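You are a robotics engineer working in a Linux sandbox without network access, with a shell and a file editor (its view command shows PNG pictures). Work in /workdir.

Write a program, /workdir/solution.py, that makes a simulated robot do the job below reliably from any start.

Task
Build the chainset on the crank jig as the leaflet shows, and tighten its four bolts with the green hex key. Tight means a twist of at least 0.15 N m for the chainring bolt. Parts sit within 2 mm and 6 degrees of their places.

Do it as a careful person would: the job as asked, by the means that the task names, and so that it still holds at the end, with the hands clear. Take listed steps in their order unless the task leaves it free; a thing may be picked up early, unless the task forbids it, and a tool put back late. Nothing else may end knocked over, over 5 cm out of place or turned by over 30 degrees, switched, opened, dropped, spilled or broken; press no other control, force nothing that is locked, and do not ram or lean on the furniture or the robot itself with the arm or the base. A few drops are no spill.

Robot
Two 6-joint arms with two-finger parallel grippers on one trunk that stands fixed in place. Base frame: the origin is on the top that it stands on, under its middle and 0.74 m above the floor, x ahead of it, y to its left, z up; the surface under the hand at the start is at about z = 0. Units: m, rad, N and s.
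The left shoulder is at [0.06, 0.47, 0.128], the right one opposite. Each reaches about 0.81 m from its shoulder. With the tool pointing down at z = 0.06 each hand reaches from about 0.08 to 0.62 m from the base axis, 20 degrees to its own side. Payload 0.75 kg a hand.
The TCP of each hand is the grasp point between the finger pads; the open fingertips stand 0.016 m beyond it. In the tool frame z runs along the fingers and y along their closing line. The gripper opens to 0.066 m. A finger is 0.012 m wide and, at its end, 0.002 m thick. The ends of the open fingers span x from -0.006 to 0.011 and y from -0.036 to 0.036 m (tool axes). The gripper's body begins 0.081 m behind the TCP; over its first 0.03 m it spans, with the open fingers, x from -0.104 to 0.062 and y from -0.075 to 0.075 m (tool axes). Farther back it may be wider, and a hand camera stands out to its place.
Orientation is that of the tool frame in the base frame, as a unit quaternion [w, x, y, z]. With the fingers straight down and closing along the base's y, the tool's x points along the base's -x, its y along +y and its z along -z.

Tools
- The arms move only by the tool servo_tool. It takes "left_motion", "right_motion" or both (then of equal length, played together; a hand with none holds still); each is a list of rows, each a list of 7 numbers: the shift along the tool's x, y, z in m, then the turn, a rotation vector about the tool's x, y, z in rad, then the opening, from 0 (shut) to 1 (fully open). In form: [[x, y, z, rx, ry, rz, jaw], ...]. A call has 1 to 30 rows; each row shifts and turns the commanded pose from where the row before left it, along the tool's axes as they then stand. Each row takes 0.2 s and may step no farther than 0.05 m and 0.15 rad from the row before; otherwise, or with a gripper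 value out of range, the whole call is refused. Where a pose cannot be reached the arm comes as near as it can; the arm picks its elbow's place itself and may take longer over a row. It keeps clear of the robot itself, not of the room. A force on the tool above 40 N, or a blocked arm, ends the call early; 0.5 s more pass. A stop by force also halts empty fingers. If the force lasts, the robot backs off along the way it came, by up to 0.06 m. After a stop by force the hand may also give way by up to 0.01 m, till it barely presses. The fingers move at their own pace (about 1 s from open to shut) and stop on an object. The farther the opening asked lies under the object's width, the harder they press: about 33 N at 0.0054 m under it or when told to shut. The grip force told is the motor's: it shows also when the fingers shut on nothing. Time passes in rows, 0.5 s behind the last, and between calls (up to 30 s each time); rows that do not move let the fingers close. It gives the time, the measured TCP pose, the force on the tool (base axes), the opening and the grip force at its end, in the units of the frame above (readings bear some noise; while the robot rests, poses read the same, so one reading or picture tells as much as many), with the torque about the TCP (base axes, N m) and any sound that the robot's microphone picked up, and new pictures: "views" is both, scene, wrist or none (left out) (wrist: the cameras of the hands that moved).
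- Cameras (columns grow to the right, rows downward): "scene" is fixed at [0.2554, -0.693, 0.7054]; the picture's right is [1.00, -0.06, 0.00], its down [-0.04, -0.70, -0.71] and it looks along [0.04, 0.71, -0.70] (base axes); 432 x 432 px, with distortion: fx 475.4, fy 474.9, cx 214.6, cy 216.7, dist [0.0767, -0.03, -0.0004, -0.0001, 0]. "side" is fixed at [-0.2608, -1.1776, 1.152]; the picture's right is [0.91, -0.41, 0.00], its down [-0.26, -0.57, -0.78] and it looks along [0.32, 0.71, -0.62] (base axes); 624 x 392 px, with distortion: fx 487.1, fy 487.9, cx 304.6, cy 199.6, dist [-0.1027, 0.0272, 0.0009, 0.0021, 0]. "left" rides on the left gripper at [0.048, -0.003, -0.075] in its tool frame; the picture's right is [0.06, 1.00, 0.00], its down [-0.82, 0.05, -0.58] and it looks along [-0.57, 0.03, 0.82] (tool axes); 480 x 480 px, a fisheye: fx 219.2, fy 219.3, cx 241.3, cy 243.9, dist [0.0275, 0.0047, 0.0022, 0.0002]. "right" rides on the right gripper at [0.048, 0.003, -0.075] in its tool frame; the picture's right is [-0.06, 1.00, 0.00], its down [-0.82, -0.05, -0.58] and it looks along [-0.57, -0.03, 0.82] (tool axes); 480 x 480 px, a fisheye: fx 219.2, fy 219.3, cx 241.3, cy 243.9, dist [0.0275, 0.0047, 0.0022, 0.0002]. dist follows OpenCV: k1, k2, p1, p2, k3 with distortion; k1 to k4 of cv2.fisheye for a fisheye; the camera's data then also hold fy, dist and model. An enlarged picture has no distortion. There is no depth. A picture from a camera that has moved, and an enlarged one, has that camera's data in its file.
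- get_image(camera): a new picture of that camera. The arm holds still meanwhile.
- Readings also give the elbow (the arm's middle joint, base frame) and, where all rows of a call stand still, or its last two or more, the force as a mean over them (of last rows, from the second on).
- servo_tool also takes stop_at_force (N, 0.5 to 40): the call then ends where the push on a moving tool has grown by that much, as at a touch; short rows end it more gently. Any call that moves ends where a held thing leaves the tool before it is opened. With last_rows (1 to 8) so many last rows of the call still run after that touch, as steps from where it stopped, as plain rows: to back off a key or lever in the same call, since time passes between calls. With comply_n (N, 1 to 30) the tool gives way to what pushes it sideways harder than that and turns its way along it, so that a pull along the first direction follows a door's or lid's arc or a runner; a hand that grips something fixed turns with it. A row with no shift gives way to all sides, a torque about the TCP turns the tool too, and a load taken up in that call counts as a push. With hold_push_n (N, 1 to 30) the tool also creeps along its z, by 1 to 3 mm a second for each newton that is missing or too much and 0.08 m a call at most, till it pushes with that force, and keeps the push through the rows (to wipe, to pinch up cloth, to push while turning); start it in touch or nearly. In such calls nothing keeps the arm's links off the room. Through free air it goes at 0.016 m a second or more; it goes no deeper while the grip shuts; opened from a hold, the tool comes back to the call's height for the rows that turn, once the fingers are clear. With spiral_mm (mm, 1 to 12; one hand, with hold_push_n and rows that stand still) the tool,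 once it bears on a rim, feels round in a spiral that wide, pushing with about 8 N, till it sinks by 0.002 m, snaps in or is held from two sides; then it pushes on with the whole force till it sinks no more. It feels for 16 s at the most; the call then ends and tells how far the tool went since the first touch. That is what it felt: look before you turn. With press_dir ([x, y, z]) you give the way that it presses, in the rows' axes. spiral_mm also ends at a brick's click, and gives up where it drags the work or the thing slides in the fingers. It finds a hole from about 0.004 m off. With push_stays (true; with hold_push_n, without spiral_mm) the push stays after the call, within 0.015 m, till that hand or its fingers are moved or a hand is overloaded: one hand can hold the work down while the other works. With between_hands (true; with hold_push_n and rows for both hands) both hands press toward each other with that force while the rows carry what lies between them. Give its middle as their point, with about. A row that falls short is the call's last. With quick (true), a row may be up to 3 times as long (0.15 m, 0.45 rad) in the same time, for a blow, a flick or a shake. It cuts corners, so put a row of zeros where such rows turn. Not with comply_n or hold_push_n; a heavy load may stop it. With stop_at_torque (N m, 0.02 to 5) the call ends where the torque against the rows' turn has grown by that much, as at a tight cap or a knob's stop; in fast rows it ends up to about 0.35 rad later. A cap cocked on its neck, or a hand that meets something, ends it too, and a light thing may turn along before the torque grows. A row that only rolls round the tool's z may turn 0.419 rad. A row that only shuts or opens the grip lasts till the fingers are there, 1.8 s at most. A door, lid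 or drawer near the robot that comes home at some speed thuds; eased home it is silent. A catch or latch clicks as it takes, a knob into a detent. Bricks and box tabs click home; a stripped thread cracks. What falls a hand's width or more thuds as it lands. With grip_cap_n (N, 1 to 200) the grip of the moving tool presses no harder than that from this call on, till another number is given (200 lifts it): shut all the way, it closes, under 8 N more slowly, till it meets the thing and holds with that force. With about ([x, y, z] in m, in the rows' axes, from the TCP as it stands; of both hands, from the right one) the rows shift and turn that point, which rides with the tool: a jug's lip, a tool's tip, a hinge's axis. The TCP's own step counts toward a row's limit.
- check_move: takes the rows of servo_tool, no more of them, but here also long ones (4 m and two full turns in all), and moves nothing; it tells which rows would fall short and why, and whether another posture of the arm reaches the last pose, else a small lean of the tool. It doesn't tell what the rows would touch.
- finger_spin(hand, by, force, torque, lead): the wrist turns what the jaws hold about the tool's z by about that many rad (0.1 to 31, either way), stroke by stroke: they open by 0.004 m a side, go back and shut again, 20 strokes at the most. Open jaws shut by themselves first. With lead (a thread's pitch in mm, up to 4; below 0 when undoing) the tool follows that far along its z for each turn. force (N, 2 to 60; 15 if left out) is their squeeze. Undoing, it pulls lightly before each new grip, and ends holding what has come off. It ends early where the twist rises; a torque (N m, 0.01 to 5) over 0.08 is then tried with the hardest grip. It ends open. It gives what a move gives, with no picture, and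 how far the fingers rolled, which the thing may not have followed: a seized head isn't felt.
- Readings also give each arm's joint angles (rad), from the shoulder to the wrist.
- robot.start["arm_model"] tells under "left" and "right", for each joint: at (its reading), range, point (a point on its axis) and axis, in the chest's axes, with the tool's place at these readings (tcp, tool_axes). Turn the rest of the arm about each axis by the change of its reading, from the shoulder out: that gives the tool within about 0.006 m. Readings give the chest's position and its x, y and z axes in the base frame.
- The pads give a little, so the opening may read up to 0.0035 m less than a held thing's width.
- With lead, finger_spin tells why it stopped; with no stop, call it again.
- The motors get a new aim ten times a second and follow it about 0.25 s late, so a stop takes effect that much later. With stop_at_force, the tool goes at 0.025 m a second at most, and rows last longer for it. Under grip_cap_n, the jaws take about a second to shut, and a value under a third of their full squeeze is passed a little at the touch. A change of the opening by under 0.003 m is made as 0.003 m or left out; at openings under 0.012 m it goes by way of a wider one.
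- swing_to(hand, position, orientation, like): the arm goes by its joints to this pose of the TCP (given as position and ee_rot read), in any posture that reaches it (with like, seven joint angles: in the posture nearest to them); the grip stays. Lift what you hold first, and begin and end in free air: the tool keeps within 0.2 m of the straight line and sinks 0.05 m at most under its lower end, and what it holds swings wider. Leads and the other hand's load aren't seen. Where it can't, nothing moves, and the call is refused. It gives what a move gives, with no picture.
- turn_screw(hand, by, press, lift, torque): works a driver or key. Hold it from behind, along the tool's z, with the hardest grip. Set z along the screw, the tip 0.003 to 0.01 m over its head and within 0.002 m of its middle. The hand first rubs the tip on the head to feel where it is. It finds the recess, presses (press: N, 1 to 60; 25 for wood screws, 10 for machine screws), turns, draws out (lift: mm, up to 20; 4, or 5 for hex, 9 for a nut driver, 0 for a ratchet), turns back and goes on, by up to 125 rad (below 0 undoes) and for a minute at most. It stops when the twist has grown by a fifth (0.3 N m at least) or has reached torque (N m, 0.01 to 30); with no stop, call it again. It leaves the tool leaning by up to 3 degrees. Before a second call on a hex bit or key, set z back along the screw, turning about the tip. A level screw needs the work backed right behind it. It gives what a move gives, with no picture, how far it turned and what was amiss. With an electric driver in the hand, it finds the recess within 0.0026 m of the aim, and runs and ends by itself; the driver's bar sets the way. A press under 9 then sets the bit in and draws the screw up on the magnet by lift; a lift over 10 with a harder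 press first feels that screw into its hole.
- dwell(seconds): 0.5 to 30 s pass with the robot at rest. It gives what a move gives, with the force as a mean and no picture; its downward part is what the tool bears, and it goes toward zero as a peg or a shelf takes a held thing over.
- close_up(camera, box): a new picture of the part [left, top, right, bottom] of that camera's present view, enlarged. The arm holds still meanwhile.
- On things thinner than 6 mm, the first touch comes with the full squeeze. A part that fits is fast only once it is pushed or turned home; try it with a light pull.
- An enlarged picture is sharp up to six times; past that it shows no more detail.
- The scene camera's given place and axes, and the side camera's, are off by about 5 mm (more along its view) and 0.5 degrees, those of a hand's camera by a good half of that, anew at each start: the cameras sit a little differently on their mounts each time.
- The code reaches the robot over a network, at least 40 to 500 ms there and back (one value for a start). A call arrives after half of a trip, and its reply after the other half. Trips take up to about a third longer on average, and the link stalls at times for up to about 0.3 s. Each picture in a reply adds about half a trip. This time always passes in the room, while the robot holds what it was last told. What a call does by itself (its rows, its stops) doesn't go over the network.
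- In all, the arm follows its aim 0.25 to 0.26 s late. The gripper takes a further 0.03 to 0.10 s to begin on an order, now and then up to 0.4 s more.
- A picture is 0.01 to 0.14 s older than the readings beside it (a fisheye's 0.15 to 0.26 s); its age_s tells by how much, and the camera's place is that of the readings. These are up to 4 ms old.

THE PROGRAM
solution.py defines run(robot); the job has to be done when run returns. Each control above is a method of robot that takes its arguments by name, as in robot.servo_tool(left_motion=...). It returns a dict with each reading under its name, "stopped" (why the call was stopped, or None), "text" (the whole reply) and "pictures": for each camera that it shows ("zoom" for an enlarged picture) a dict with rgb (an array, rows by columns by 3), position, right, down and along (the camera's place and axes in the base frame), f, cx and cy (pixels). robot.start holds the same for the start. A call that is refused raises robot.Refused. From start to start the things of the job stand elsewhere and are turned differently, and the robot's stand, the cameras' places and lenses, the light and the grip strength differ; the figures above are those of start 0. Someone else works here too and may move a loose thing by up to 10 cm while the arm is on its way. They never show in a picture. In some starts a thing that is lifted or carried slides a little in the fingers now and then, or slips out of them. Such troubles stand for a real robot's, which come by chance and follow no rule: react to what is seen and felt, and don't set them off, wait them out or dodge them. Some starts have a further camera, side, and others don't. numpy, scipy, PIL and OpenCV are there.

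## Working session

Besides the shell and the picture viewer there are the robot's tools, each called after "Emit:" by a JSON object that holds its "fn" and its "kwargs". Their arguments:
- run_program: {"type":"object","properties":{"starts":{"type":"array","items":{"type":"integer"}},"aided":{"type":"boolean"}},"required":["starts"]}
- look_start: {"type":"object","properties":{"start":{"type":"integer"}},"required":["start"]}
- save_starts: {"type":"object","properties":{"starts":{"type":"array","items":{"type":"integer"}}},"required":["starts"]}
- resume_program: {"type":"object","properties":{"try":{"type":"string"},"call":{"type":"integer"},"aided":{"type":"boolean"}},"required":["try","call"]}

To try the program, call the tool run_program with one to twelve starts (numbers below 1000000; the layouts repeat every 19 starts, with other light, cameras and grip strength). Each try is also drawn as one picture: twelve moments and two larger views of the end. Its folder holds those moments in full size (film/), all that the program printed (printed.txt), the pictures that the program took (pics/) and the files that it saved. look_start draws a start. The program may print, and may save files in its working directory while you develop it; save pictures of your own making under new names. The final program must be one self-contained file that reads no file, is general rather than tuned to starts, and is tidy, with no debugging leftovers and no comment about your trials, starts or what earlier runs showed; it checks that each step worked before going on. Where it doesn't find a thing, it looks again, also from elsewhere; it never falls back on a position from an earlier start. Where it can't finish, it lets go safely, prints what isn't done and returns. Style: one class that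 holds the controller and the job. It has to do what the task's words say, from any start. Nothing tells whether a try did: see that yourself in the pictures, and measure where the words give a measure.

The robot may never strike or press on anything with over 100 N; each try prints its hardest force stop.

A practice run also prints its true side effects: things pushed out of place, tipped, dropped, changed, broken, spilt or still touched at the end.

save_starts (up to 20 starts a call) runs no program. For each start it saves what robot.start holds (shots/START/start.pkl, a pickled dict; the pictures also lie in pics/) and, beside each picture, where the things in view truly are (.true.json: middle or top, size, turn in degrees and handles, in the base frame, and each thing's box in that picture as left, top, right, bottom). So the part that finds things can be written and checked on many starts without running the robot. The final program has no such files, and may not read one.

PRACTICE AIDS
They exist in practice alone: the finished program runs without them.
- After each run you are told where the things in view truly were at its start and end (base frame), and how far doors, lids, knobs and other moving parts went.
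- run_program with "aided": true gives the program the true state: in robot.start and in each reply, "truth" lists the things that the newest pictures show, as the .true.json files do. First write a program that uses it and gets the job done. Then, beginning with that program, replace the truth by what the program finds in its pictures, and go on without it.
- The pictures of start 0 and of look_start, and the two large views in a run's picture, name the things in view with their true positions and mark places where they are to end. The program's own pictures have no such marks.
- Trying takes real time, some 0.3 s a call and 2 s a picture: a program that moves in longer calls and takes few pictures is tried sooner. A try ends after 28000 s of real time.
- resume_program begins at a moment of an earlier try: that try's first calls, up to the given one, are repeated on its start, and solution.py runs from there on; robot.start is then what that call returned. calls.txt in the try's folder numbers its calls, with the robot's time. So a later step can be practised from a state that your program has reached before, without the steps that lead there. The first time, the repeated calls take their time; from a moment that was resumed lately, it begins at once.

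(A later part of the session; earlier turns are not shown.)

```bash
cd /workdir && cat src/a_geom.py src/b_parts.py src/c_vision.py
```

```text
import itertools
from types import SimpleNamespace as Record

import cv2
import numpy as np
from scipy.linalg import block_diag
from scipy.spatial import ConvexHull
from scipy.spatial.transform import Rotation

# Lengths are in millimetres and angles in radians; a pose is a 4 x 4 matrix.
DEG = np.pi / 180
EX, EY, EZ = np.eye(3)


# ---------------------------------------------------------------- poses

def frame(shift=(0, 0, 0), turn=(0, 0, 0)):
    pose = np.eye(4)
    pose[:3, :3] = cv2.Rodrigues(np.array(turn, float))[0]
    pose[:3, 3] = shift
    return pose


def at(x=0.0, y=0.0, z=0.0, yaw=0.0):
    return frame((x, y, z), (0, 0, yaw))


def nudge(six):
    return frame(six[:3], six[3:])


def six_of(pose):
    return np.r_[pose[:3, 3], Rotation.from_matrix(pose[:3, :3]).as_rotvec()]


def inv(pose):
    back = np.eye(4)
    back[:3, :3] = pose[:3, :3].T
    back[:3, 3] = -pose[:3, :3].T @ pose[:3, 3]
    return back


def apply(pose, points):
    return np.asarray(points) @ pose[:3, :3].T + pose[:3, 3]


def norm(v, axis=-1):
    return np.linalg.norm(v, axis=axis)


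def unit(v):
    return v / (norm(v)[..., None] + 1e-12)


def wrap(angle, period=2 * np.pi):
    return (angle + period / 2) % period - period / 2


def yaw_of(pose):
    return np.arctan2(pose[1, 0], pose[0, 0])


def polar(radius, angle):
    return np.stack([radius * np.cos(angle), radius * np.sin(angle)], -1)


# ---------------------------------------------------------------- shapes

def circle(radius, centre=(0, 0), hole=False, corners=48):
    outline = polar(radius, np.linspace(0, 2 * np.pi, corners, endpoint=False)) + centre
    return outline[::-1] if hole else outline


def oblong(x0, x1, y0, y1):
    return np.array([[x0, y0], [x1, y0], [x1, y1], [x0, y1]], float)


def rounded(x0, x1, y0, y1, radius):
    corners = oblong(x0 + radius, x1 - radius, y0 + radius, y1 - radius)
    return np.vstack([c + polar(radius, (k - 2 + np.linspace(0, 1, 7)) * np.pi / 2) for k, c in enumerate(corners)])


def mirrored(half):
    """An outline that is alike on both sides of the x axis, from its upper corners."""
    return np.vstack([np.multiply(half, (1, -1)), half[::-1]])


def turned(outline, angle):
    return np.asarray(outline, float) @ at(yaw=angle)[:2, :2].T


def prism(outlines, z0, z1, edges='top foot side', pitch=1.5, fillet=0.0, weight=1.0):
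    """A solid between two heights; holes run clockwise. `edges` names those that pictures show."""
    corners = np.vstack(outlines)
    low, high = corners.min(0) - 0.5, corners.max(0) + 0.5
    cell = max(0.05, (high - low).max() / 1200)
    mask = np.zeros(np.ceil((high - low) / cell).astype(int)[::-1] + 1, np.uint8)
    cv2.fillPoly(mask, [np.round((o - low) / cell * 16).astype(np.int32) for o in outlines], 1, shift=4)
    return Record(outlines=outlines, low=np.r_[low, z0], high=np.r_[high, z1], cell=cell, mask=mask,
                  edges=edges.split(), pitch=pitch, fillet=fillet, weight=weight)


def inside(solid, points):
    cells = np.rint((points[..., :2] - solid.low[:2]) / solid.cell).astype(int)
    rows, cols = solid.mask.shape
    hit = solid.mask[np.clip(cells[..., 1], 0, rows - 1), np.clip(cells[..., 0], 0, cols - 1)] > 0
    return hit & (points[..., 2] >= solid.low[2]) & (points[..., 2] <= solid.high[2])


def shape(solids, hulls=()):
    """A part made of prisms, and of convex hulls that only hide things.

    A sample of its level edges holds: point, tangent, a probe just outside, weight,
    which way its flat face looks (+1 or -1), the wall's height, and the fillet.
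    """
    rows = [np.zeros((0, 13))]
    for solid in solids:
        wall = solid.high[2] - solid.low[2] if {'top', 'foot'} <= set(solid.edges) else 1e9
        for outline in solid.outlines:
            steps = np.roll(outline, -1, 0) - outline
            run = np.r_[0, np.cumsum(norm(steps))]
            count = max(16, int(run[-1] / solid.pitch))
            along = (np.arange(count) + 0.5) * run[-1] / count
            k = np.searchsorted(run, along) - 1
            tangent = np.c_[unit(steps[k]), np.zeros(count)]
            flat = np.c_[outline[k], np.zeros(count)] + tangent * (along - run[k])[:, None]
            outward = np.cross(tangent, EZ) * max(0.2, 1.5 * solid.cell)
            for name, z, up in (('top', solid.high[2], 1), ('foot', solid.low[2], -1)):
                if name in solid.edges:
                    points = flat + z * EZ
                    buried = np.any([inside(other, points + outward - 0.1 * up * EZ) for other in solids], 0)
                    traits = np.tile([solid.weight, up, wall, solid.fillet], (count, 1))
                    rows.append(np.c_[points, tangent, points + outward + 0.15 * EZ, traits][~buried])
    return Record(solids=solids, samples=np.vstack(rows), hulls=[ConvexHull(h).equations for h in hulls])


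def wires(segments, pitch=1.0):
    """A part that is only straight edges."""
    rows = []
    for a, b in np.array(segments, float):
        count = int(norm(b - a) / pitch)
        points = a + (b - a) * ((np.arange(count) + 0.5) / count)[:, None]
        rows.append(np.c_[points, np.tile(unit(b - a), (count, 1)), points, np.tile([1, 0, 1e9, 0], (count, 1))])
    return Record(solids=[], samples=np.vstack(rows), hulls=[])


def edge_samples(part, eye, focal):
    """The edges that the part shows toward `eye`: point, tangent, probe and weight."""
    samples = part.samples[:, :10].copy()
    up, wall, fillet = part.samples[:, 10:].T
    outward, sight = np.cross(samples[:, 3:6], EZ), eye - samples[:, :3]
    frontal, overhead = np.sum(outward * sight, 1), up * sight[:, 2]
    contour = frontal * overhead < 0
    tangential = unit(np.c_[np.abs(overhead), np.abs(frontal)]) - 1
    samples[:, :3] += fillet[:, None] * (tangential[:, :1] * outward + (tangential[:, 1] * up)[:, None] * EZ)
    breadth = wall * (np.abs(frontal) + 1e-6) * focal / np.sum(sight ** 2, 1)
    narrow = (frontal > 0) & (breadth < 3.5)
    samples[narrow, 2] -= (up * wall)[narrow] / 2
    samples[narrow, 9] /= 1 + 0.5 * breadth[narrow] ** 2
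    samples[(frontal > 0) & ~narrow, 9] *= 0.6
    rows = [samples[contour | (~narrow & (fillet < 0.6))]]
    for solid in part.solids:
        if 'side' not in solid.edges:
            continue
        count = max(2, int((solid.high[2] - solid.low[2]) / solid.pitch))
        heights = solid.low[2] + (np.arange(count) + 0.5) / count * (solid.high[2] - solid.low[2])
        for outline in solid.outlines:
            steps = unit(np.roll(outline, -1, 0) - outline)
            normals = np.c_[steps[:, 1], -steps[:, 0]]
            facing = np.sum(normals * (eye[:2] - outline), 1) > 0
            for k in np.flatnonzero(facing != np.roll(facing, 1)):
                points = np.c_[np.tile(outline[k], (count, 1)), heights]
                offset = np.r_[unit(normals[k] + normals[k - 1]), 0] * max(0.25, 2 * solid.cell)
                rows.append(np.c_[points, np.tile(EZ, (count, 1)), points + offset, np.full(count, solid.weight)])
    return np.vstack(rows)


def blocked(part, eye, points):
    """Which points the part hides from `eye`; all in the part's frame."""
    rays = points - eye
    rays[np.abs(rays) < 1e-9] = 1e-9
    hidden = np.zeros(len(points), bool)
    for solid in part.solids:
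        a, b = (solid.low - eye) / rays, (solid.high - eye) / rays
        enter, leave = np.maximum(np.minimum(a, b).max(1), 0), np.minimum(np.maximum(a, b).min(1), 1)
        k = np.flatnonzero((enter < leave) & ~hidden)
        if len(k):
            t = enter[k, None] + (leave - enter)[k, None] * np.linspace(0.01, 0.99, 14)
            hidden[k] = inside(solid, eye + t[..., None] * rays[k, None]).any(1)
    for planes in part.hulls:
        rate = rays @ planes[:, :3].T + 1e-12
        t = -(planes[:, :3] @ eye + planes[:, 3]) / rate
        hidden |= np.where(rate < 0, t, 0).max(1) < np.where(rate > 0, t, 1).min(1).clip(max=1)
    return hidden


# ---------------------------------------------------------------- the kit

POST_ANGLES = np.array([45, 135, 225, 315]) * DEG
POSTS = polar(38.0, POST_ANGLES)
CRANK_LENGTH, POST_TOP, SPIDER_TOP = 165.0, 33.0, 16.0
BOARD_TOP, BORE = 12.0, 5.3
BOLT_HEAD, BOLT_SHANK, BOLT_RADIUS = 8.0, 10.0, 6.5
KEY_LENGTH, KEY_HANDLE = 103.0, 19.0
RIMS = {'guard': (61.8, 81.0), 'big': (59.0, 74.7), 'small': (45.5, 58.6)}
RIM_SPOTS = {'guard': (-20, 0, 20), 'big': (-20, 0, 20), 'small': (-90 / 7, 0, 90 / 7)}

# Places on the board: x runs along it from the guard's end, y toward the leaflet.
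JIG_HUB = at(-35, -75, 38)
STANDS = {'crank': at(-75, 100, 20), 'guard': at(-265, 70, 24), 'big': at(225, 75, 24), 'small': at(-225, -96, 24)}
PEGS = [at(195 + 36 * k, -62, 20) for k in range(4)]
KEY_STAND = at(345, -10, 12)
KEY_BLOCK_TOP = 46.8


def board_shape():
    rack = [oblong(181.3, 316.7, -136.7, -113.3)] + [circle(4.1, (195 + 36 * k, -125), True) for k in range(4)]
    solids = [prism([oblong(-369.4, 369.4, -159.4, 159.4)], 0, BOARD_TOP, pitch=5, fillet=1.0),
              prism(rack, BOARD_TOP, 23.8),
              prism([oblong(-15.9, 15.9, -15.9, 15.9) + KEY_STAND[:2, 3]], BOARD_TOP, KEY_BLOCK_TOP),
              prism([oblong(-74.85, 154.85, -119.85, -30.15)], BOARD_TOP, 25.5, 'top foot', 3, fillet=0.7)]
    for name, offset, half in (('small', 24.35, 51), ('guard', 34.05, 71), ('big', 31.4, 65.7)):
        solids += [prism([oblong(-half, half, y - 2.8, y + 2.8) + STANDS[name][:2, 3]], BOARD_TOP, 23.6, pitch=3,
                         weight=0.5) for y in (-offset, offset)]
    solids += [prism([oblong(x - 4.5, x + 4.5, -24.8, 24.8) + STANDS['crank'][:2, 3]], BOARD_TOP, 19.8, pitch=3,
                     weight=0.5) for x in (40.1, 135.1)]
    for peg in PEGS:
        solids += [prism([circle(7.18, peg[:2, 3])], BOARD_TOP, 20, weight=0.5),
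                   prism([circle(3.62, peg[:2, 3])], 20, 22.7, 'top side', weight=0.3)]
    for x, shoulder in ((0, 14.7), (CRANK_LENGTH, 11.75)):
        centre = JIG_HUB[:2, 3] + (x, 0)
        solids += [prism([circle(shoulder, centre)], 25.5, 37.9), prism([circle(6.85, centre)], 37.9, 49.6, pitch=1),
                   prism([circle(4.83, centre)], 49.6, 52, 'top', 1)]
    return shape(solids)


def crank_shape():
    pedal = (CRANK_LENGTH, 0)
    solids = [prism([circle(16.6), circle(7.13, hole=True)], 0, 21.1),
              prism([circle(16.6), circle(8.13, hole=True)], 21.1, 21.8, 'top', 1),
              prism([circle(13.3, pedal), circle(7.13, pedal, True)], 0, 12.9),
              prism([mirrored([(12, 12.26), (155, 7.64)])], 1, 11, 'top foot', 3, weight=0.6),
              prism([mirrored([(12, 10.9), (155, 6.3)])], 11, 12, 'top', 3, weight=0.6)]
    for angle, post in zip(POST_ANGLES, POSTS):
        solids += [prism([turned(mirrored([(10, 10.3), (42.6, 8.05), (45.8, 4.9)]), angle)], 8.1, 15.3, 'top foot',
                         weight=0.4),
                   prism([turned(mirrored([(10, 9.4), (42.6, 7.15), (44.9, 4.9)]), angle)], 15.3, SPIDER_TOP, 'top',
                         weight=0.4),
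                   prism([circle(4.98, post)], SPIDER_TOP, POST_TOP - 0.5, 'foot side', 1),
                   prism([circle(4.4, post), circle(3.4, post, True)], POST_TOP - 0.5, POST_TOP, 'top', 0.5)]
    return shape(solids)


def ring_shape(rim, inner, boss=0.0):
    solids = [prism([rim, circle(inner, hole=True, corners=120)], 0, 3, 'top foot', 2)]
    lug = mirrored([(29.5, 4.9), (33.1, 9.5), (inner + 2, 9.5)])
    for angle, post in zip(POST_ANGLES, POSTS):
        solids.append(prism([turned(lug, angle), circle(BORE, post, True)], 0, 3, 'top foot', 0.8))
        if boss:
            solids.append(prism([circle(7.85, post), circle(BORE, post, True)], 3, 3 + boss, 'top', 0.8))
    return shape(solids)


def toothed(count, root, tip):
    along = np.array([0, 0.17, 0.27, 0.43, 0.57, 0.73, 0.83])
    rise = np.array([0, 0.13, 0.37, 1, 1, 0.37, 0.13])
    angles = (np.arange(count)[:, None] + along).ravel() * 2 * np.pi / count
    return polar(np.tile(root + rise * (tip - root), count), angles)


SHAPES = {
    'board': board_shape(),
    'crank': crank_shape(),
    'guard': ring_shape(circle(80.96, corners=120), 61.7, boss=4),
    'big': ring_shape(toothed(36, 68.88, 75.05), 58.95),
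    'small': ring_shape(toothed(28, 52.8, 58.85), 45.5),
    'spacer': shape([prism([circle(8.25), circle(BORE, hole=True)], 0.3, 4.5, 'foot side', 0.7, weight=0.4),
                     prism([circle(8.15), circle(5.8, hole=True)], 4.5, 5, 'top', 0.7)]),
    'bolt': shape([prism([circle(3.85)], 0, BOLT_SHANK, 'foot side', 0.5, fillet=0.9, weight=0.7),
                   prism([circle(BOLT_RADIUS)], BOLT_SHANK, BOLT_SHANK + BOLT_HEAD, pitch=0.5, fillet=0.55)]),
    'key': shape([prism([circle(3.0)], 0, KEY_LENGTH - KEY_HANDLE, 'foot side', 1),
                  prism([rounded(-7.9, 7.9, -34.8, 34.8, 4.5)], KEY_LENGTH - KEY_HANDLE, KEY_LENGTH, 'top foot',
                        fillet=4.5)]),
}
LYING = frame((-11, 0, BOLT_RADIUS), (0, np.pi / 2, 0))


def kind_of(name):
    return name.rstrip('0123456789')


def holds(kind, pose):
    """Where a part at this pose can be pinched: point, closing direction, width, depths of the tips, and cost."""
    found = []
    if kind == 'crank':
        found = [((x, 0, 6), EY, 21.5, (8, 5.5), abs(x - 56) / 30) for x in (56, 70, 85)]
    if kind in RIMS:
        inner, outer = RIMS[kind]
        for angle in np.arange(0, 360, 90)[:, None] + RIM_SPOTS[kind]:
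            found += [((*polar((inner + outer) / 2, a * DEG), 1.5), (*polar(1, a * DEG), 0), outer - inner, (5, 3, 1.4),
                       0.6) for a in angle]
        if kind != 'small':
            found += [((*polar(45, a), 1.5), (*polar(1, a + np.pi / 2), 0), 19, (5, 3, 1.4), 0) for a in POST_ANGLES]
    if kind == 'spacer':
        found = [((0, 0, 2.5), (*polar(1, a * DEG), 0), 16.5, (3.5, 2.3), 0) for a in range(0, 180, 15)]
    found = [(apply(pose, point), pose[:3, :3] @ closing, *rest) for point, closing, *rest in found]
    if kind == 'bolt':
        across = unit(np.cross(EZ, pose[:3, 2]))
        found = [(apply(pose, (0, 0, BOLT_SHANK + BOLT_HEAD / 2)), across, 13, (5,), 0)]
    return found


# ---------------------------------------------------------------- pictures

def view_of(picture):
    """A picture with its lens, the place that it is read to have, and its colour gradients."""
    pose = np.eye(4)
    axes = np.stack([picture[k] for k in ('right', 'down', 'along')], 1)
    pose[:3, :3] = Rotation.from_matrix(axes).as_matrix()
    pose[:3, 3] = np.array(picture['position']) * 1000
    rgb = np.asarray(picture['rgb'])
    smooth = cv2.GaussianBlur(rgb.astype(np.float32), (0, 0), 1.0)
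    light = cv2.blur(cv2.dilate(smooth, np.ones((7, 7))), (3, 3)) + np.float32(0.2 * np.percentile(smooth, 75) + 6)
    slopes = [cv2.Scharr(smooth, cv2.CV_32F, *order, scale=1 / 32) / light for order in ((1, 0), (0, 1))]
    grain = np.percentile(np.sqrt((slopes[0] ** 2 + slopes[1] ** 2).mean(2)), 35)
    return Record(rgb=rgb, read=pose, slopes=slopes, faint=0.006 + 2.0 * grain,
                  size=np.array(rgb.shape[1::-1]), centre=np.array([picture['cx'], picture['cy']]),
                  f=np.array([picture['f'], picture.get('fy', picture['f'])]),
                  lens=picture.get('model'), dist=picture.get('dist'))


def project(view, points):
    """Pixels of points given in the camera's frame."""
    if view.lens == 'fisheye':
        off = norm(points[..., :2]) + 1e-9
        angle = np.arctan2(off, points[..., 2])
        bent = angle * np.polyval([*view.dist[3::-1], 1], angle ** 2)
        return view.centre + view.f * points[..., :2] * (bent / off)[..., None]
    flat = points[..., :2] / np.maximum(points[..., 2:], 1e-3)
    if view.lens == 'radial':
        r2 = np.minimum(np.sum(flat ** 2, -1, keepdims=True), 1.0)
        flat = flat * (1 + view.dist[0] * r2 + view.dist[1] * r2 ** 2)
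    return view.centre + view.f * flat


def in_picture(view, points, margin=3):
    pixels = project(view, points)
    ahead = points[..., 2] > (0.45 if view.lens == 'fisheye' else 0.1) * norm(points)
    return ahead & np.all((pixels > margin) & (pixels < view.size - 1 - margin), -1)


def lookup(image, pixels):
    maps = np.asarray(pixels, np.float32)
    return cv2.remap(image, maps[..., 0], maps[..., 1], cv2.INTER_LINEAR, borderMode=cv2.BORDER_CONSTANT)


def piece(name, pose):
    """A named part at a pose; a number at the name's end tells parts of one kind apart."""
    return Record(name=name, shape=SHAPES[kind_of(name)], pose=pose)


def shifted(pieces, motion):
    return [Record(name=p.name, shape=p.shape, pose=motion @ p.pose) for p in pieces]


def hidden_by(pieces, points, margin=0.0):
    """Which points the pieces hide; all in the camera's frame."""
    hidden = np.zeros(len(points), bool)
    for p in pieces:
        back = inv(p.pose)
        hidden[~hidden] = blocked(p.shape, back[:3, 3], apply(back, (points - margin * unit(points))[~hidden]))
    return hidden


def seen_edges(view, pieces, screens):
    """Point, tangent, weight and piece's number of the edge samples in sight; all in the camera's frame."""
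    rows = [np.zeros((0, 8))]
    for k, p in enumerate(pieces):
        samples = edge_samples(p.shape, inv(p.pose)[:3, 3], view.f[0])
        samples = samples[in_picture(view, apply(p.pose, samples[:, :3]))]
        samples = samples[~hidden_by([p], apply(p.pose, samples[:, 6:9]))]
        others = [other for other in pieces + screens if other is not p]
        samples = samples[~hidden_by(others, apply(p.pose, samples[:, 6:9]), 1.2)]
        rows.append(np.c_[apply(p.pose, samples[:, :3]), samples[:, 3:6] @ p.pose[:3, :3].T, samples[:, 9],
                          np.full(len(samples), k)])
    return np.vstack(rows)


def edge_pixels(view, edges, motion, x):
    """Pixels and normals of edge samples moved by `motion(x)`, and the pixels' derivatives by x."""
    pixels = project(view, apply(motion(x), edges[:, :3]))
    tangents = unit(project(view, apply(motion(x), edges[:, :3] + 0.01 * edges[:, 3:6])) - pixels)
    slopes = [(project(view, apply(motion(x + 1e-3 * step), edges[:, :3])) - pixels) / 1e-3 for step in np.eye(6)]
    return pixels, np.c_[tangents[:, 1], -tangents[:, 0]], np.stack(slopes, -1), edges[:, 6]


def edge_peaks(view, pixels, normals, reach):
    """Offsets along each normal at which the picture has an edge, and how clear each is (0 to 1)."""
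    steps = np.arange(-reach - 1, reach + 2)
    tangents = np.c_[-normals[:, 1], normals[:, 0]]
    line = pixels[:, None] + steps[None, :, None] * normals[:, None]
    gx, gy = (sum(lookup(slope, line + side * tangents[:, None]) for side in (-1.2, 0, 1.2)) / 3
              for slope in view.slopes)
    across, along = (np.sqrt(((gx * v[:, :1, None] + gy * v[:, 1:, None]) ** 2).mean(2)) for v in (normals, tangents))
    before, here, after = across[:, :-2], across[:, 1:-1], across[:, 2:]
    offsets = steps[1:-1] + np.clip(0.5 * (after - before) / np.maximum(2 * here - before - after, 1e-9), -0.5, 0.5)
    clear = here ** 2 / (here ** 2 + view.faint ** 2 + 6 * along[:, 1:-1] ** 2)
    return offsets, np.where((here >= before) & (here > after), clear ** 2, 0)


def rough_fits(view, pixels, normals, slopes, weights, count):
    """Best few values of the unknowns (unit normal priors) by a coarse-to-fine search."""
    pick = np.linspace(0, len(pixels) - 1, min(len(pixels), 260)).astype(int)
    pixels, normals, slopes, weights = pixels[pick], normals[pick], slopes[pick], weights[pick]
    _, spread, modes = np.linalg.svd(slopes.reshape(-1, slopes.shape[2]) / np.sqrt(len(pick)), full_matrices=False)
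    moves = slopes @ modes.T
    gx, gy = view.slopes
    xx, yy, xy = (gx * gx).mean(2), (gy * gy).mean(2), (gx * gy).mean(2)
    field = np.dstack([xx - yy, 2 * xy]) / (xx + yy + 4 * view.faint ** 2)[..., None]
    doubled = np.c_[normals[:, 0] ** 2 - normals[:, 1] ** 2, 2 * normals[:, 0] * normals[:, 1]]
    doubled *= (weights / weights.sum())[:, None]
    step = 2.0
    while np.prod(2 * np.floor(3 * spread / step) + 1) > 6000:
        step *= 1.25
    spans = [np.arange(-n, n + 1) * step / s for s, n in zip(spread + 1e-9, np.floor(3 * spread / step))]
    tries = np.array(list(itertools.product(*spans)))
    while True:
        tries = tries[norm(tries) < 4.5]
        blurred = cv2.GaussianBlur(field.astype(np.float32), (0, 0), 0.5 * step)
        spots = pixels + np.einsum('nij,tj->tni', moves, tries, optimize=True)
        scores = np.einsum('tni,ni->t', lookup(blurred, spots), doubled)
        order = np.argsort(-scores * np.exp(-0.012 * np.sum(tries ** 2, 1)))[:400]
        best = []
        for k in order:
            if len(best) < 14 and all(norm((tries[k] - b) * spread) > 1.2 * step for b in best):
                best.append(tries[k])
        if step <= 2.0:
            return [b @ modes for b in best[:count]]
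        step = max(step / 1.8, 2.0)
        spans = [[-step / s, 0, step / s] if 3 * s > step and k < 5 else [0] for k, s in enumerate(spread)]
        tries = (np.array(best)[:, None] + np.array(list(itertools.product(*spans)))).reshape(-1, len(spread))


def polish(view, pixels, normals, slopes, weights, x, widths):
    """Draws edge samples, linearised at `x`, to the picture's edges."""
    rows = np.einsum('ni,nij->nj', normals, slopes)
    offsets, clear = edge_peaks(view, pixels, normals, int(2.5 * widths[0]) + 2)
    share = weights / (1 + weights.sum() / 120)
    guess = x
    for width in widths:
        near = clear * np.exp(-0.5 * ((offsets - (rows @ (guess - x))[:, None]) / width) ** 2)
        total = near.sum(1)
        aim = (near * offsets).sum(1) / (total + 1e-12)
        trust = share * total / (total + 0.15) / (0.35 * width + 0.25) ** 2
        information = rows.T @ (rows * trust[:, None]) + np.eye(len(x))
        guess = np.linalg.solve(information, rows.T @ (trust * (aim + rows @ x)))
    near = clear * np.exp(-0.5 * ((offsets - (rows @ (guess - x))[:, None]) / 1.2) ** 2)
    return guess, information, near.max(1)


def match(view, pieces, screens, pivot, prior):
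    """Moves the pieces, as one body, till their edges lie on the picture's.

    Poses are in the camera's frame; `prior` is the covariance of the shift and turn in the pivot's frame.
    The result holds that step, its covariance, the motion, and the share of the edges that were met.
    """
    root = np.linalg.cholesky(prior)

    def motion(x):
        return pivot @ nudge(root @ x) @ inv(pivot)

    x = np.zeros(6)
    for stage, widths in enumerate(((3, 2.5, 2, 1.6, 1.3), (2, 1.6, 1.3, 1, 1), (1.2, 1, 0.8, 0.8, 0.8))):
        edges = seen_edges(view, shifted(pieces, motion(x)), screens)
        if len(edges) < 12:
            return Record(step=np.zeros(6), cov=prior, motion=np.eye(4), score=0.0, count=0, strain=0.0, scores={})
        back = inv(motion(x))
        edges[:, :3], edges[:, 3:6] = apply(back, edges[:, :3]), edges[:, 3:6] @ back[:3, :3].T
        starts = [x] if stage else rough_fits(view, *edge_pixels(view, edges, motion, x), 6) + [x]
        trials = [polish(view, *edge_pixels(view, edges, motion, start), start, widths) for start in starts]
        x, information, hits = max(trials, key=lambda t: (t[2] @ edges[:, 6]) * np.exp(-0.004 * t[0] @ t[0]))
    owned = {p.name: edges[:, 7] == k for k, p in enumerate(pieces)}
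    return Record(step=root @ x, cov=root @ np.linalg.inv(information) @ root.T, motion=motion(x), count=len(edges),
                  score=np.average(hits, weights=edges[:, 6]), strain=norm(x),
                  scores={name: hits[own].mean() for name, own in owned.items() if own.sum() > 10})


def sweep(view, camera, pieces, screens, middle, span, cell, yaws, count):
    """Likely places of a group of pieces that may lie anywhere, at any of the yaws, in a level square.

    The picture is laid out on the plane through `middle`; `camera` and the screens are in that frame, too.
    Gives the best few (score, motion in the plane).
    """
    ticks = np.arange(-span, span + cell, cell)
    grid = apply(inv(camera), np.dstack([*np.meshgrid(ticks, ticks), np.zeros((len(ticks),) * 2)]) + middle)
    pixels = project(view, grid)
    gx, gy = (lookup(slope, pixels) for slope in view.slopes)
    east, north = (gx * d[..., :1] + gy * d[..., 1:] for d in np.gradient(pixels, axis=(1, 0)))
    energy = (gx ** 2 + gy ** 2).mean(2)
    clear = energy / (energy + 4 * view.faint ** 2) * in_picture(view, grid)
    coarse = grid[::2, ::2]
    covered = hidden_by(shifted(screens, inv(camera)), coarse.reshape(-1, 3)).reshape(coarse.shape[:2])
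    clear *= 1 - cv2.dilate(cv2.resize(covered.astype(np.uint8), clear.shape), np.ones((3, 3)))
    field = np.dstack([(east ** 2 - north ** 2).mean(2), 2 * (east * north).mean(2)])
    field = cv2.GaussianBlur((unit(field) * clear[..., None]).astype(np.float32), (0, 0), 0.8)
    sight = camera[:3, 3] - middle
    peaks = []
    for yaw in yaws:
        rows = []
        for p in shifted(pieces, at(yaw=yaw)):
            eye = apply(inv(p.pose), sight + middle[2] * EZ)
            samples = edge_samples(p.shape, eye, view.f[0])
            samples = samples[~blocked(p.shape, eye, samples[:, 6:9])]
            rows.append(np.c_[apply(p.pose, samples[:, :3]) - middle[2] * EZ, samples[:, 3:6] @ p.pose[:3, :3].T])
        spots, tangents = ((v - v[:, 2:] * sight / sight[2])[:, :2] for v in np.hsplit(np.vstack(rows), 2))
        spots, angles = np.rint(spots / cell).astype(int), np.arctan2(tangents[:, 1], tangents[:, 0])
        half = np.abs(spots).max()
        kernel = np.zeros((2 * half + 1, 2 * half + 1, 2), np.float32)
        kernel[spots[:, 1] + half, spots[:, 0] + half] = -polar(1.0, 2 * angles)
        scores = sum(cv2.filter2D(field[..., k], -1, kernel[..., k], borderType=cv2.BORDER_CONSTANT) for k in (0, 1))
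        scores /= norm(kernel).sum()
        tops = np.argwhere((scores == cv2.dilate(scores, np.ones((7, 7)))) & (scores > 0.5 * scores.max()))
        tops = sorted(tops, key=lambda t: -scores[t[0], t[1]])[:count]
        peaks += [(scores[row, col], at(middle[0] + ticks[col], middle[1] + ticks[row], 0, yaw)) for row, col in tops]
    best = []
    for score, pose in sorted(peaks, key=lambda peak: -peak[0]):
        if len(best) < count and all(norm((pose - other)[:2, 3]) > 8 * cell for _, other in best):
            best.append((score, pose))
    return best
```

```bash
cd /workdir && cat src/d_arm.py src/e_core.py src/f_look.py
```

```text
# ---------------------------------------------------------------- arms

SHOULDER = {'left': np.array([60.0, 470.0, 128.0]), 'right': np.array([60.0, -470.0, 128.0])}
MIRROR = {'left': np.array([-1, 1, 1, -1, 1, -1]), 'right': np.ones(6)}
FULL_OPENING, ELBOW_LEFTMOST = 66.0, 490.0
UPPER_ARM, FOREARM, HAND = (59.55, 300.0), 300.0, 199.7
JOINT_LOW = np.array([-3.054, -1.815, 0.20, -3.054, -1.832, -3.054])
JOINT_HIGH = np.array([3.054, 1.221, 3.106, 3.054, 2.199, 3.054])
JOINT_AXES = np.array([EZ, EY, EY, EX, EY, EX])
LINKS = [np.eye(4), frame((UPPER_ARM[0], 0, UPPER_ARM[1]), (0, -np.pi / 2, 0)), at(FOREARM), np.eye(4), np.eye(4),
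         frame((HAND, 0, 0), (0, np.pi / 2, 0))]


def chain(side, joints):
    """The frames that the six joints turn, and the tool's."""
    pose, frames = frame(SHOULDER[side]), []
    for axis, angle, link in zip(JOINT_AXES, joints, LINKS):
        frames.append(pose @ frame(turn=axis * angle))
        pose = frames[-1] @ link
    return frames + [pose]


def forward(side, joints):
    return chain(side, joints)[-1]


def jacobian(side, joints):
    """Shift of the TCP and turn of the tool (base axes) for each joint."""
    *frames, tool = chain(side, joints)
    axes = np.array([f[:3, :3] @ axis for f, axis in zip(frames, JOINT_AXES)])
    return np.c_[np.cross(axes, tool[:3, 3] - np.array(frames)[:, :3, 3]), axes].T


def backward(side, tool):
    """Joint angles (elbow up, wrist bent down) for a tool pose, or None where it is too far."""
    wrist = tool[:3, 3] - HAND * tool[:3, 2] - SHOULDER[side]
    upper, span = np.hypot(*UPPER_ARM), norm(wrist)
    if not 120 < span < upper + FOREARM:
        return None
    slant = np.arctan2(*UPPER_ARM)
    lift = np.arccos((upper ** 2 + span ** 2 - FOREARM ** 2) / (2 * upper * span))
    bend = np.pi - np.arccos((upper ** 2 + FOREARM ** 2 - span ** 2) / (2 * upper * FOREARM))
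    joints = [np.arctan2(wrist[1], wrist[0]), np.arccos(wrist[2] / span) - lift - slant, bend + slant]
    forearm = frame(turn=EZ * joints[0]) @ frame(turn=EY * (joints[1] + joints[2] - np.pi / 2))
    m = forearm[:3, :3].T @ tool[:3, :3] @ LINKS[-1][:3, :3].T
    return np.array(joints + [np.arctan2(m[1, 0], -m[2, 0]), np.arccos(np.clip(m[0, 0], -1, 1)),
                              np.arctan2(m[0, 1], m[0, 2])])


def leeway(side, joints):
    """How far the joints stay from their ends and from a stretched elbow or wrist (negative: out of reach)."""
    if joints is None:
        return -1.0
    elbow = SHOULDER[side][1] + np.sin(joints[0]) * (UPPER_ARM[0] * np.cos(joints[1]) + UPPER_ARM[1] * np.sin(joints[1]))
    return min((joints - JOINT_LOW).min(), (JOINT_HIGH - joints).min(), joints[2] - 0.4, joints[4] - 0.2,
               (ELBOW_LEFTMOST - elbow) / 100)


def hand_pose(point, heading, lean=0.0):
    """Tool pose at a point: its camera faces along `heading`, and its wrist leans that way by `lean`."""
    return at(*point, heading) @ frame(turn=(0, np.pi + lean, 0))


def adjoint(pose):
    """Carries a small shift and turn out of a frame that has this pose."""
    turn = pose[:3, :3]
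    return np.block([[turn, np.cross(pose[:3, 3], turn.T).T], [np.zeros((3, 3)), turn]])


def read_pose(reply, side):
    w, *vector = reply[side + '_ee_rot']
    return frame(np.array(reply[side + '_position']) * 1000, Rotation.from_quat([*vector, w]).as_rotvec())


def read_joints(reply, side):
    """The joint readings, sharpened by the finer reading of the tool's place."""
    joints = np.delete(reply[side + '_joint angles'], 2) * MIRROR[side]
    read, reckoned = read_pose(reply, side), forward(side, joints)
    miss = np.r_[read[:3, 3] - reckoned[:3, 3], six_of(read @ inv(reckoned))[3:]]
    trust = np.repeat([1 / 0.1, 1 / 0.001], 3)
    rows = np.vstack([jacobian(side, joints) * trust[:, None], np.eye(6) / 0.0006])
    return joints + np.linalg.lstsq(rows, np.r_[miss * trust, np.zeros(6)], rcond=None)[0]


# ---------------------------------------------------------------- hands (in the tool's frame)

TIP_Z, TIP_MIDDLE, TIP_HALF = 15.55, 3.2, 4.96
HAND_BOXES = [((-22, 24), (-76, 76), (-105, -79)), ((-110, -30), (-24, 24), (-140, -88)),
              ((-32, 32), (-35, 35), (-225, -105)), ((24, 63), (-12, 12), (-88, -63))]
HAND_POINTS = np.vstack([list(itertools.product(*(np.linspace(*span, int(np.ptp(span) / 18) + 2) for span in box)))
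                         for box in HAND_BOXES])


def finger_section(back):
    """The spans in x and y of a finger, so far behind its tip; y counts from the half opening."""
    return ((TIP_MIDDLE - TIP_HALF - 0.345 * back, TIP_MIDDLE + TIP_HALF + 0.189 * back),
            (0.096 * back - 0.09, 1.5 + 0.465 * back))


def both_fingers(points, opening):
    return [(np.array(points) + EY * opening / 2) * (1, side, 1) for side in (1, -1)]


def finger_points(opening):
    points = [(x, y, TIP_Z - back) for back in (0, 2, 5, 9, 14, 20, 27, 35, 44, 54, 65, 78)
              for x, y in itertools.product(*(np.linspace(*span, n) for span, n in zip(finger_section(back), (5, 3))))]
    return np.vstack(both_fingers(points + list(itertools.product([31], (5, 17, 29), (-44, -60))), opening))


def finger_outline(opening):
    """The fingers' edges that their own camera sees against the bench."""
    ((far, near), (inner, outer)), ((far_up, near_up), (inner_up, outer_up)) = finger_section(0), finger_section(34)
    edges = [((far + 0.5, inner, TIP_Z), (near - 0.5, inner, TIP_Z)), ((far, inner, TIP_Z), (far_up, inner_up, TIP_Z - 34)),
             ((near, outer, TIP_Z), (near_up, outer_up, TIP_Z - 34))]
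    return Record(name='fingers', shape=wires(np.vstack(both_fingers(edges, opening)), 0.7), pose=np.eye(4))


def finger_shade(opening, pad=0.8):
    """What the hand hides from a camera."""
    wedge = [(x, y, TIP_Z - back) for back in (-pad, 72)
             for x, y in itertools.product(*(np.add(span, (-pad, pad)) for span in finger_section(back)))]
    wedge += list(itertools.product((-27, 22), (7, 34), [-80]))
    knuckle = [(x, y, z) for x, z in ((19, -36), (30, -45), (32, -54), (29, -62), (19, -64)) for y in (4, 30)]
    hulls = both_fingers(wedge, opening) + both_fingers(knuckle, opening)
    hulls += [list(itertools.product(*box)) for box in HAND_BOXES[:3]]
    return Record(name='hand', shape=shape([], hulls), pose=np.eye(4))


def pinch_pose(point, heading, lean, depth):
    """The tool's pose with the middle of its pads at a point and the lowest corner of its tips `depth` below."""
    back = max(0.3, (depth - TIP_HALF * abs(np.sin(lean))) / np.cos(lean))
    aside = np.sign(lean) * max(0.0, TIP_HALF - (depth - back * np.cos(lean)) / max(abs(np.sin(lean)), 1e-6))
    return hand_pose(point, heading, lean) @ at(aside - TIP_MIDDLE, 0, back - TIP_Z)


# ---------------------------------------------------------------- room on the bench

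MAP_CORNER, MAP_SIZE = np.array([-700, -600]), np.array([1400, 1100])
LEAFLET_FOOT, LEAFLET_HALF = 172, 330


def terrain(pieces, pillars):
    """Heights of all that stands on the bench, a cell to the millimetre, widened by each of several margins."""
    x, y = (np.arange(size) + corner for size, corner in zip(MAP_SIZE, MAP_CORNER))
    heights = np.outer(np.clip(2.2 * (y - LEAFLET_FOOT), 0, 280), np.abs(x) < LEAFLET_HALF).astype(np.float32)
    patches = [(top, [circle(radius, centre[:2])]) for centre, radius, top in pillars]
    for p in pieces:
        for solid in p.shape.solids:
            rings = [[apply(p.pose, np.c_[o, np.full(len(o), z)]) for o in solid.outlines]
                     for z in (solid.low[2], solid.high[2])]
            corners = np.vstack(rings[0] + rings[1])
            flat = abs(p.pose[2, 2]) > 0.9
            outlines = rings[1] if flat else [cv2.convexHull(corners[:, :2].astype(np.float32))[:, 0]]
            patches.append((corners[:, 2].max(), [o[:, :2] for o in outlines]))
    drawn = np.zeros_like(heights)
    for top, outlines in sorted(patches, key=lambda patch: patch[0]):
        cv2.fillPoly(drawn, [np.rint((o - MAP_CORNER) * 16).astype(np.int32) for o in outlines], float(top), shift=4)
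    return {margin: cv2.dilate(np.maximum(heights, drawn), cv2.getStructuringElement(cv2.MORPH_ELLIPSE, (2 * margin + 1,) * 2))
            for margin in (0, 2, 4, 10)}


def height_at(heights, points):
    cells = np.clip(np.rint(np.asarray(points)[..., :2] - MAP_CORNER).astype(int), 0, MAP_SIZE - 1)
    return heights[cells[..., 1], cells[..., 0]]


def headroom(heights, points):
    return (points[:, 2] - height_at(heights, points)).min()


def crowding(ground, tool, fingers):
    """A cost for how near the hand comes to other things; infinite where it would touch them."""
    body = headroom(ground[10], apply(tool, HAND_POINTS))
    points = apply(tool, fingers)
    if body < 5 or headroom(ground[0], points) < -0.5:
        return np.inf
    return max(0, 15 - body) / 10 + sum(cost for margin, cost in ((2, 1.5), (4, 0.5))
                                        if headroom(ground[margin], points) < -0.5)


# How far each joint's aim must lead it before it moves.
PLAY = np.array([2.4, 19.0, 6.3, 3.4, 3.5, 3.5]) * 1e-3
SCATTER = np.array([1.2, 3.0, 2.5, 2.2, 2.5, 2.2]) * 1e-3
# Likely errors: of the board's place, then for each arm of its foot, its joint readings and its camera's mount.
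ARM_ERRORS = np.r_[1.5, 1.5, 2, 0.004, 0.004, 0.004, 0.012, 0.02, 0.025, 0.04, 0.045, 0.045, 3, 3, 3, 0.006, 0.006, 0.006]
ERRORS = np.r_[9, 9, 3, 0.003, 0.003, 0.014, ARM_ERRORS, ARM_ERRORS]
SLACK = np.diag(np.repeat([0.5, 0.003], 3) ** 2)
SURE = 0.3
SHOULDER_ONLY = np.eye(6)[1]
PARKED = {'left': hand_pose((380, 390, 220), 0), 'right': hand_pose((340, -400, 240), 0)}
MIDDLES = {'crank': (50, 0, 6), 'guard': (0, 0, 1.5), 'big': (0, 0, 1.5), 'small': (0, 0, 1.5), 'spacer': (0, 0, 2.5),
           'bolt': (0, 0, 11), 'key': (0, 0, 60)}
LEANS = {'crank': (0, 15, -15, 30, -30), 'guard': (0, 15, -15, 30), 'big': (0, 15, -15, 25, 35), 'small': (0, 15, -15, 30),
         'spacer': (30, 35, 38, 20, 10, 0), 'bolt': (0, 15, -15, 30, -30)}
DROPS = {'crank': (0, 3), 'guard': (0, 3, 6), 'big': (0, 2, 4), 'small': (0,), 'spacer': (0, 1, 2.5), 'bolt': (0,)}
AIMED = {**MIDDLES, 'crank': (CRANK_LENGTH / 2, 0, 0), 'spacer': (0, 0, 0), 'bolt': (0, 0, 0), 'key': (0, 0, 0)}
BORES = {'crank': [(0, 0, 0), (CRANK_LENGTH, 0, 0)], **dict.fromkeys(RIMS, np.c_[POSTS, np.zeros(4)]),
         **dict.fromkeys(('spacer', 'bolt', 'key'), [(0, 0, 0)])}
LIMITS = {'crank': (0.7, 1.5, 0.012, 0.007), **dict.fromkeys(RIMS, (0.5, 1.5, 0.02, 0.008)),
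          **dict.fromkeys(('spacer', 'bolt', 'key'), (0.5, 1.5, 0.035, 0.1))}
STACK = {'guard': 16.0, 'big': 23.0, 'spacer': 26.0, 'small': 31.0, 'bolt': 24.0}


class ChainsetBuilder:
    """Both arms, what is known of the bench (in the board's frame), and the job."""

    def __init__(self, robot):
        self.robot = robot
        self.arms = {}
        for k, side in enumerate(SHOULDER):
            lens, read = view_of(robot.start['pictures'][side]), read_pose(robot.start, side)
            self.arms[side] = Record(side=side, slot=np.arange(18) + 6 + 18 * k, lens=lens, mount=inv(read) @ lens.read,
                                     command=read, jaw=FULL_OPENING, droop=np.zeros(6), trim=np.eye(4), held=None,
                                     grip=None, blur=SLACK)
        self.note(robot.start)
        self.base = np.eye(4)
        self.errors, self.error_cov = np.zeros(len(ERRORS)), np.diag(ERRORS ** 2)
        self.sightings = []
        self.places = {'board': np.eye(4), **STANDS, 'key': KEY_STAND, **{f'spacer{k}': PEGS[k] for k in range(4)}}

    # ------------------------------------------------------------ where the hands truly are

    def note(self, reply):
        for side, arm in self.arms.items():
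            arm.joints = read_joints(reply, side)
            arm.opening = reply[side + '_opening'] * 1000
        return reply

    def foot(self, arm):
        """The arm's frame at its shoulder."""
        return nudge(self.errors[:6]) @ self.base @ frame(SHOULDER[arm.side]) @ nudge(self.errors[arm.slot[:6]])

    def eye(self, arm):
        """The camera's pose in the tool's frame."""
        return arm.mount @ nudge(self.errors[arm.slot[12:]])

    def links(self, arm, joints):
        root = self.foot(arm) @ frame(-SHOULDER[arm.side])
        return [root @ link for link in chain(arm.side, joints + self.errors[arm.slot[6:12]])]

    def tool(self, arm, joints=None):
        return self.links(arm, arm.joints if joints is None else joints)[-1] @ arm.trim

    def joints_for(self, arm, tool):
        """The joint readings at which the tool truly has this pose, or None."""
        joints = backward(arm.side, frame(SHOULDER[arm.side]) @ inv(self.foot(arm)) @ tool @ inv(arm.trim))
        return None if joints is None else wrap(joints - self.errors[arm.slot[6:12]])

    def foresee(self, arm, joints):
        """The camera's pose at these readings (with None: in the tool's frame), and how the errors move it."""
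        camera, slopes = self.eye(arm), np.zeros((6, len(ERRORS)))
        slopes[:, arm.slot[12:]] = np.eye(6)
        if joints is not None:
            *links, tool = self.links(arm, joints)
            camera = tool @ camera
            slopes[:, :6] = adjoint(inv(camera))
            slopes[:, arm.slot[:6]] = adjoint(inv(camera) @ self.foot(arm))
            for column, link, axis in zip(arm.slot[6:12], inv(camera) @ np.array(links), JOINT_AXES):
                slopes[:, column] = np.r_[np.cross(link[:3, 3], link[:3, :3] @ axis), link[:3, :3] @ axis]
        return camera, slopes

    def learn(self, arm, joints, guess, prior, found, slack):
        """Adds what a picture told of the camera's pose, and finds the errors that explain all pictures best."""
        firmness = np.linalg.inv(found.cov) - 0.97 * np.linalg.inv(prior)
        step = np.linalg.solve(firmness, np.linalg.solve(found.cov, found.step))
        scale = np.linalg.inv(np.linalg.cholesky(4 * np.linalg.inv(firmness) + slack))
        alike = [s for s in self.sightings if s.arm is arm and joints is not None and s.joints is not None
                 and np.abs(s.joints - joints).max() < 0.05]
        self.sightings = [s for s in self.sightings if not any(s is other for other in alike[1:])]
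        self.sightings.append(Record(arm=arm, joints=joints, pose=guess @ inv(nudge(step)), scale=scale))
        for _ in range(3 if len(self.sightings) < 20 else 1):
            normal, pull = np.diag(ERRORS ** -2.0), -self.errors / ERRORS ** 2
            for sighting in self.sightings:
                camera, slopes = self.foresee(sighting.arm, sighting.joints)
                miss, rows = sighting.scale @ six_of(inv(camera) @ sighting.pose), sighting.scale @ slopes
                doubt = miss @ np.linalg.solve(np.eye(6) + rows @ self.error_cov @ rows.T, miss)
                normal += rows.T @ rows / (1 + doubt / 25)
                pull += rows.T @ miss / (1 + doubt / 25)
            self.error_cov = np.linalg.inv(normal)
            self.errors = self.errors + self.error_cov @ pull

    # ------------------------------------------------------------ looking

    def bench(self, without=()):
        return [piece(name, pose) for name, pose in self.places.items() if name not in without]

    def hand_pieces(self, arm):
        """The hand and what it holds, in the tool's frame."""
        return [finger_shade(arm.opening)] + ([piece(arm.held, arm.grip)] if arm.held else [])

    def camera(self, arm):
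        return self.tool(arm) @ self.eye(arm)

    def screens(self, arm):
        """Both hands and their loads, in the frame of this arm's camera."""
        return [p for other in self.arms.values()
                for p in shifted(self.hand_pieces(other), inv(self.camera(arm)) @ self.tool(other))]

    def photo(self, arm, points, pad):
        """A close-up, by the hand's camera, of those of the points that the fingers leave in sight."""
        points = apply(inv(self.camera(arm)), np.atleast_2d(points))
        shown = in_picture(arm.lens, points, 40) & ~hidden_by(shifted([finger_shade(arm.opening)], inv(self.eye(arm))), points)
        points = points[shown] if shown.any() else points
        pixels = project(arm.lens, points)
        half = int(np.clip(np.ptp(pixels, axis=0).max() / 2 + arm.lens.f[0] * np.arctan(pad / norm(points).min()), 38, 140))
        middle = (pixels.min(0) + pixels.max(0)) / 2 - arm.lens.centre
        column, row = (arm.lens.centre + unit(middle) * min(norm(middle), 230 - half)).astype(int).tolist()
        reply = self.robot.close_up(camera=arm.side, box=[column - half, row - half, column + half, row + half])
        return view_of(reply['pictures']['zoom'])

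    def take_bearings(self, arm, view, unsure=()):
        """Tells from the known things in a picture where the camera is."""
        camera = self.camera(arm)
        slopes = self.foresee(arm, arm.joints)[1]
        arm.blur = 2 * (slopes @ self.error_cov @ slopes.T + SLACK)
        things = shifted(self.bench(), inv(camera))
        screens = self.screens(arm) + [p for p in things if p.name in unsure]
        found = match(view, [p for p in things if p.name not in unsure], screens, np.eye(4), arm.blur)
        if found.score < 0.3 or found.count < 40:
            return False
        self.learn(arm, arm.joints, camera, arm.blur, found, SLACK)
        arm.trim = inv(self.links(arm, arm.joints)[-1]) @ camera @ inv(found.motion) @ inv(self.eye(arm))
        arm.blur = np.linalg.inv(np.linalg.inv(4 * found.cov) + np.linalg.inv(arm.blur))
        return True

    def study_fingers(self, arm):
        """Tells from the fingers' outline how the camera sits on the hand."""
        view = self.photo(arm, apply(self.tool(arm), (0, 0, 0)), arm.opening + 12)
        mount = arm.slot[12:]
        prior = 2 * self.error_cov[np.ix_(mount, mount)] + SLACK
        found = match(view, shifted([finger_outline(arm.opening)], inv(self.eye(arm))), [], np.eye(4), prior)
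        if found.score > 0.6:
            self.learn(arm, None, self.eye(arm), prior, found, 0.02 * SLACK)
            arm.trim = np.eye(4)
        return found.score > 0.6

    def find_board(self, pictures):
        kit, trials = self.bench(), []
        for picture in pictures:
            view = view_of(picture)
            for score, pose in sweep(view, view.read, kit, [], np.array([350, 0, 18.0]), 560, 4,
                                     np.arange(0, 360, 2) * DEG, 1):
                seen = inv(view.read) @ pose
                found = match(view, shifted(kit, seen), [], seen, np.diag([8, 8, 6, 0.01, 0.01, 0.025]) ** 2)
                trials.append((score + found.score, pose @ nudge(found.step)))
        score, pose = max(trials, key=lambda trial: trial[0])
        self.base = inv(at(*pose[:2, 3], 0, yaw_of(pose)))
        return score > 0.42

    def measure(self, arm, view, name, guess, spread):
        """The pose of a part near a guess, and how well the picture bears it out."""
        camera = self.camera(arm)
        seen = inv(camera) @ guess
        screens = [p for p in self.screens(arm) + shifted(self.bench(), inv(camera)) if p.name != name]
        pivot = inv(camera) @ frame(apply(guess, MIDDLES[kind_of(name)]))
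        prior = np.diag(np.square(spread)) + adjoint(inv(pivot)) @ arm.blur @ adjoint(inv(pivot)).T
        found = match(view, [piece(name, seen)], screens, pivot, prior)
        return camera @ found.motion @ seen, found.score

    def measure_grip(self, arm, view, widen=1.0):
        """Tells how the held part lies in the fingers; false if it is not to be seen there."""
        back = inv(self.eye(arm))
        screens = [p for p in self.screens(arm) if p.name != arm.held] + shifted(self.bench(), inv(self.camera(arm)))
        prior = np.diag(np.square(widen * np.array([1.2, 0.7, 1.2, 0.025, 0.04, 0.025])))
        found = match(view, [piece(arm.held, back @ arm.grip)], screens, back @ at(TIP_MIDDLE, 0, TIP_Z - 3), prior)
        if found.score > SURE:
            arm.grip = inv(back) @ found.motion @ back @ arm.grip
        return found.score > SURE or (widen < 2 and self.measure_grip(arm, view, 3.5))
```

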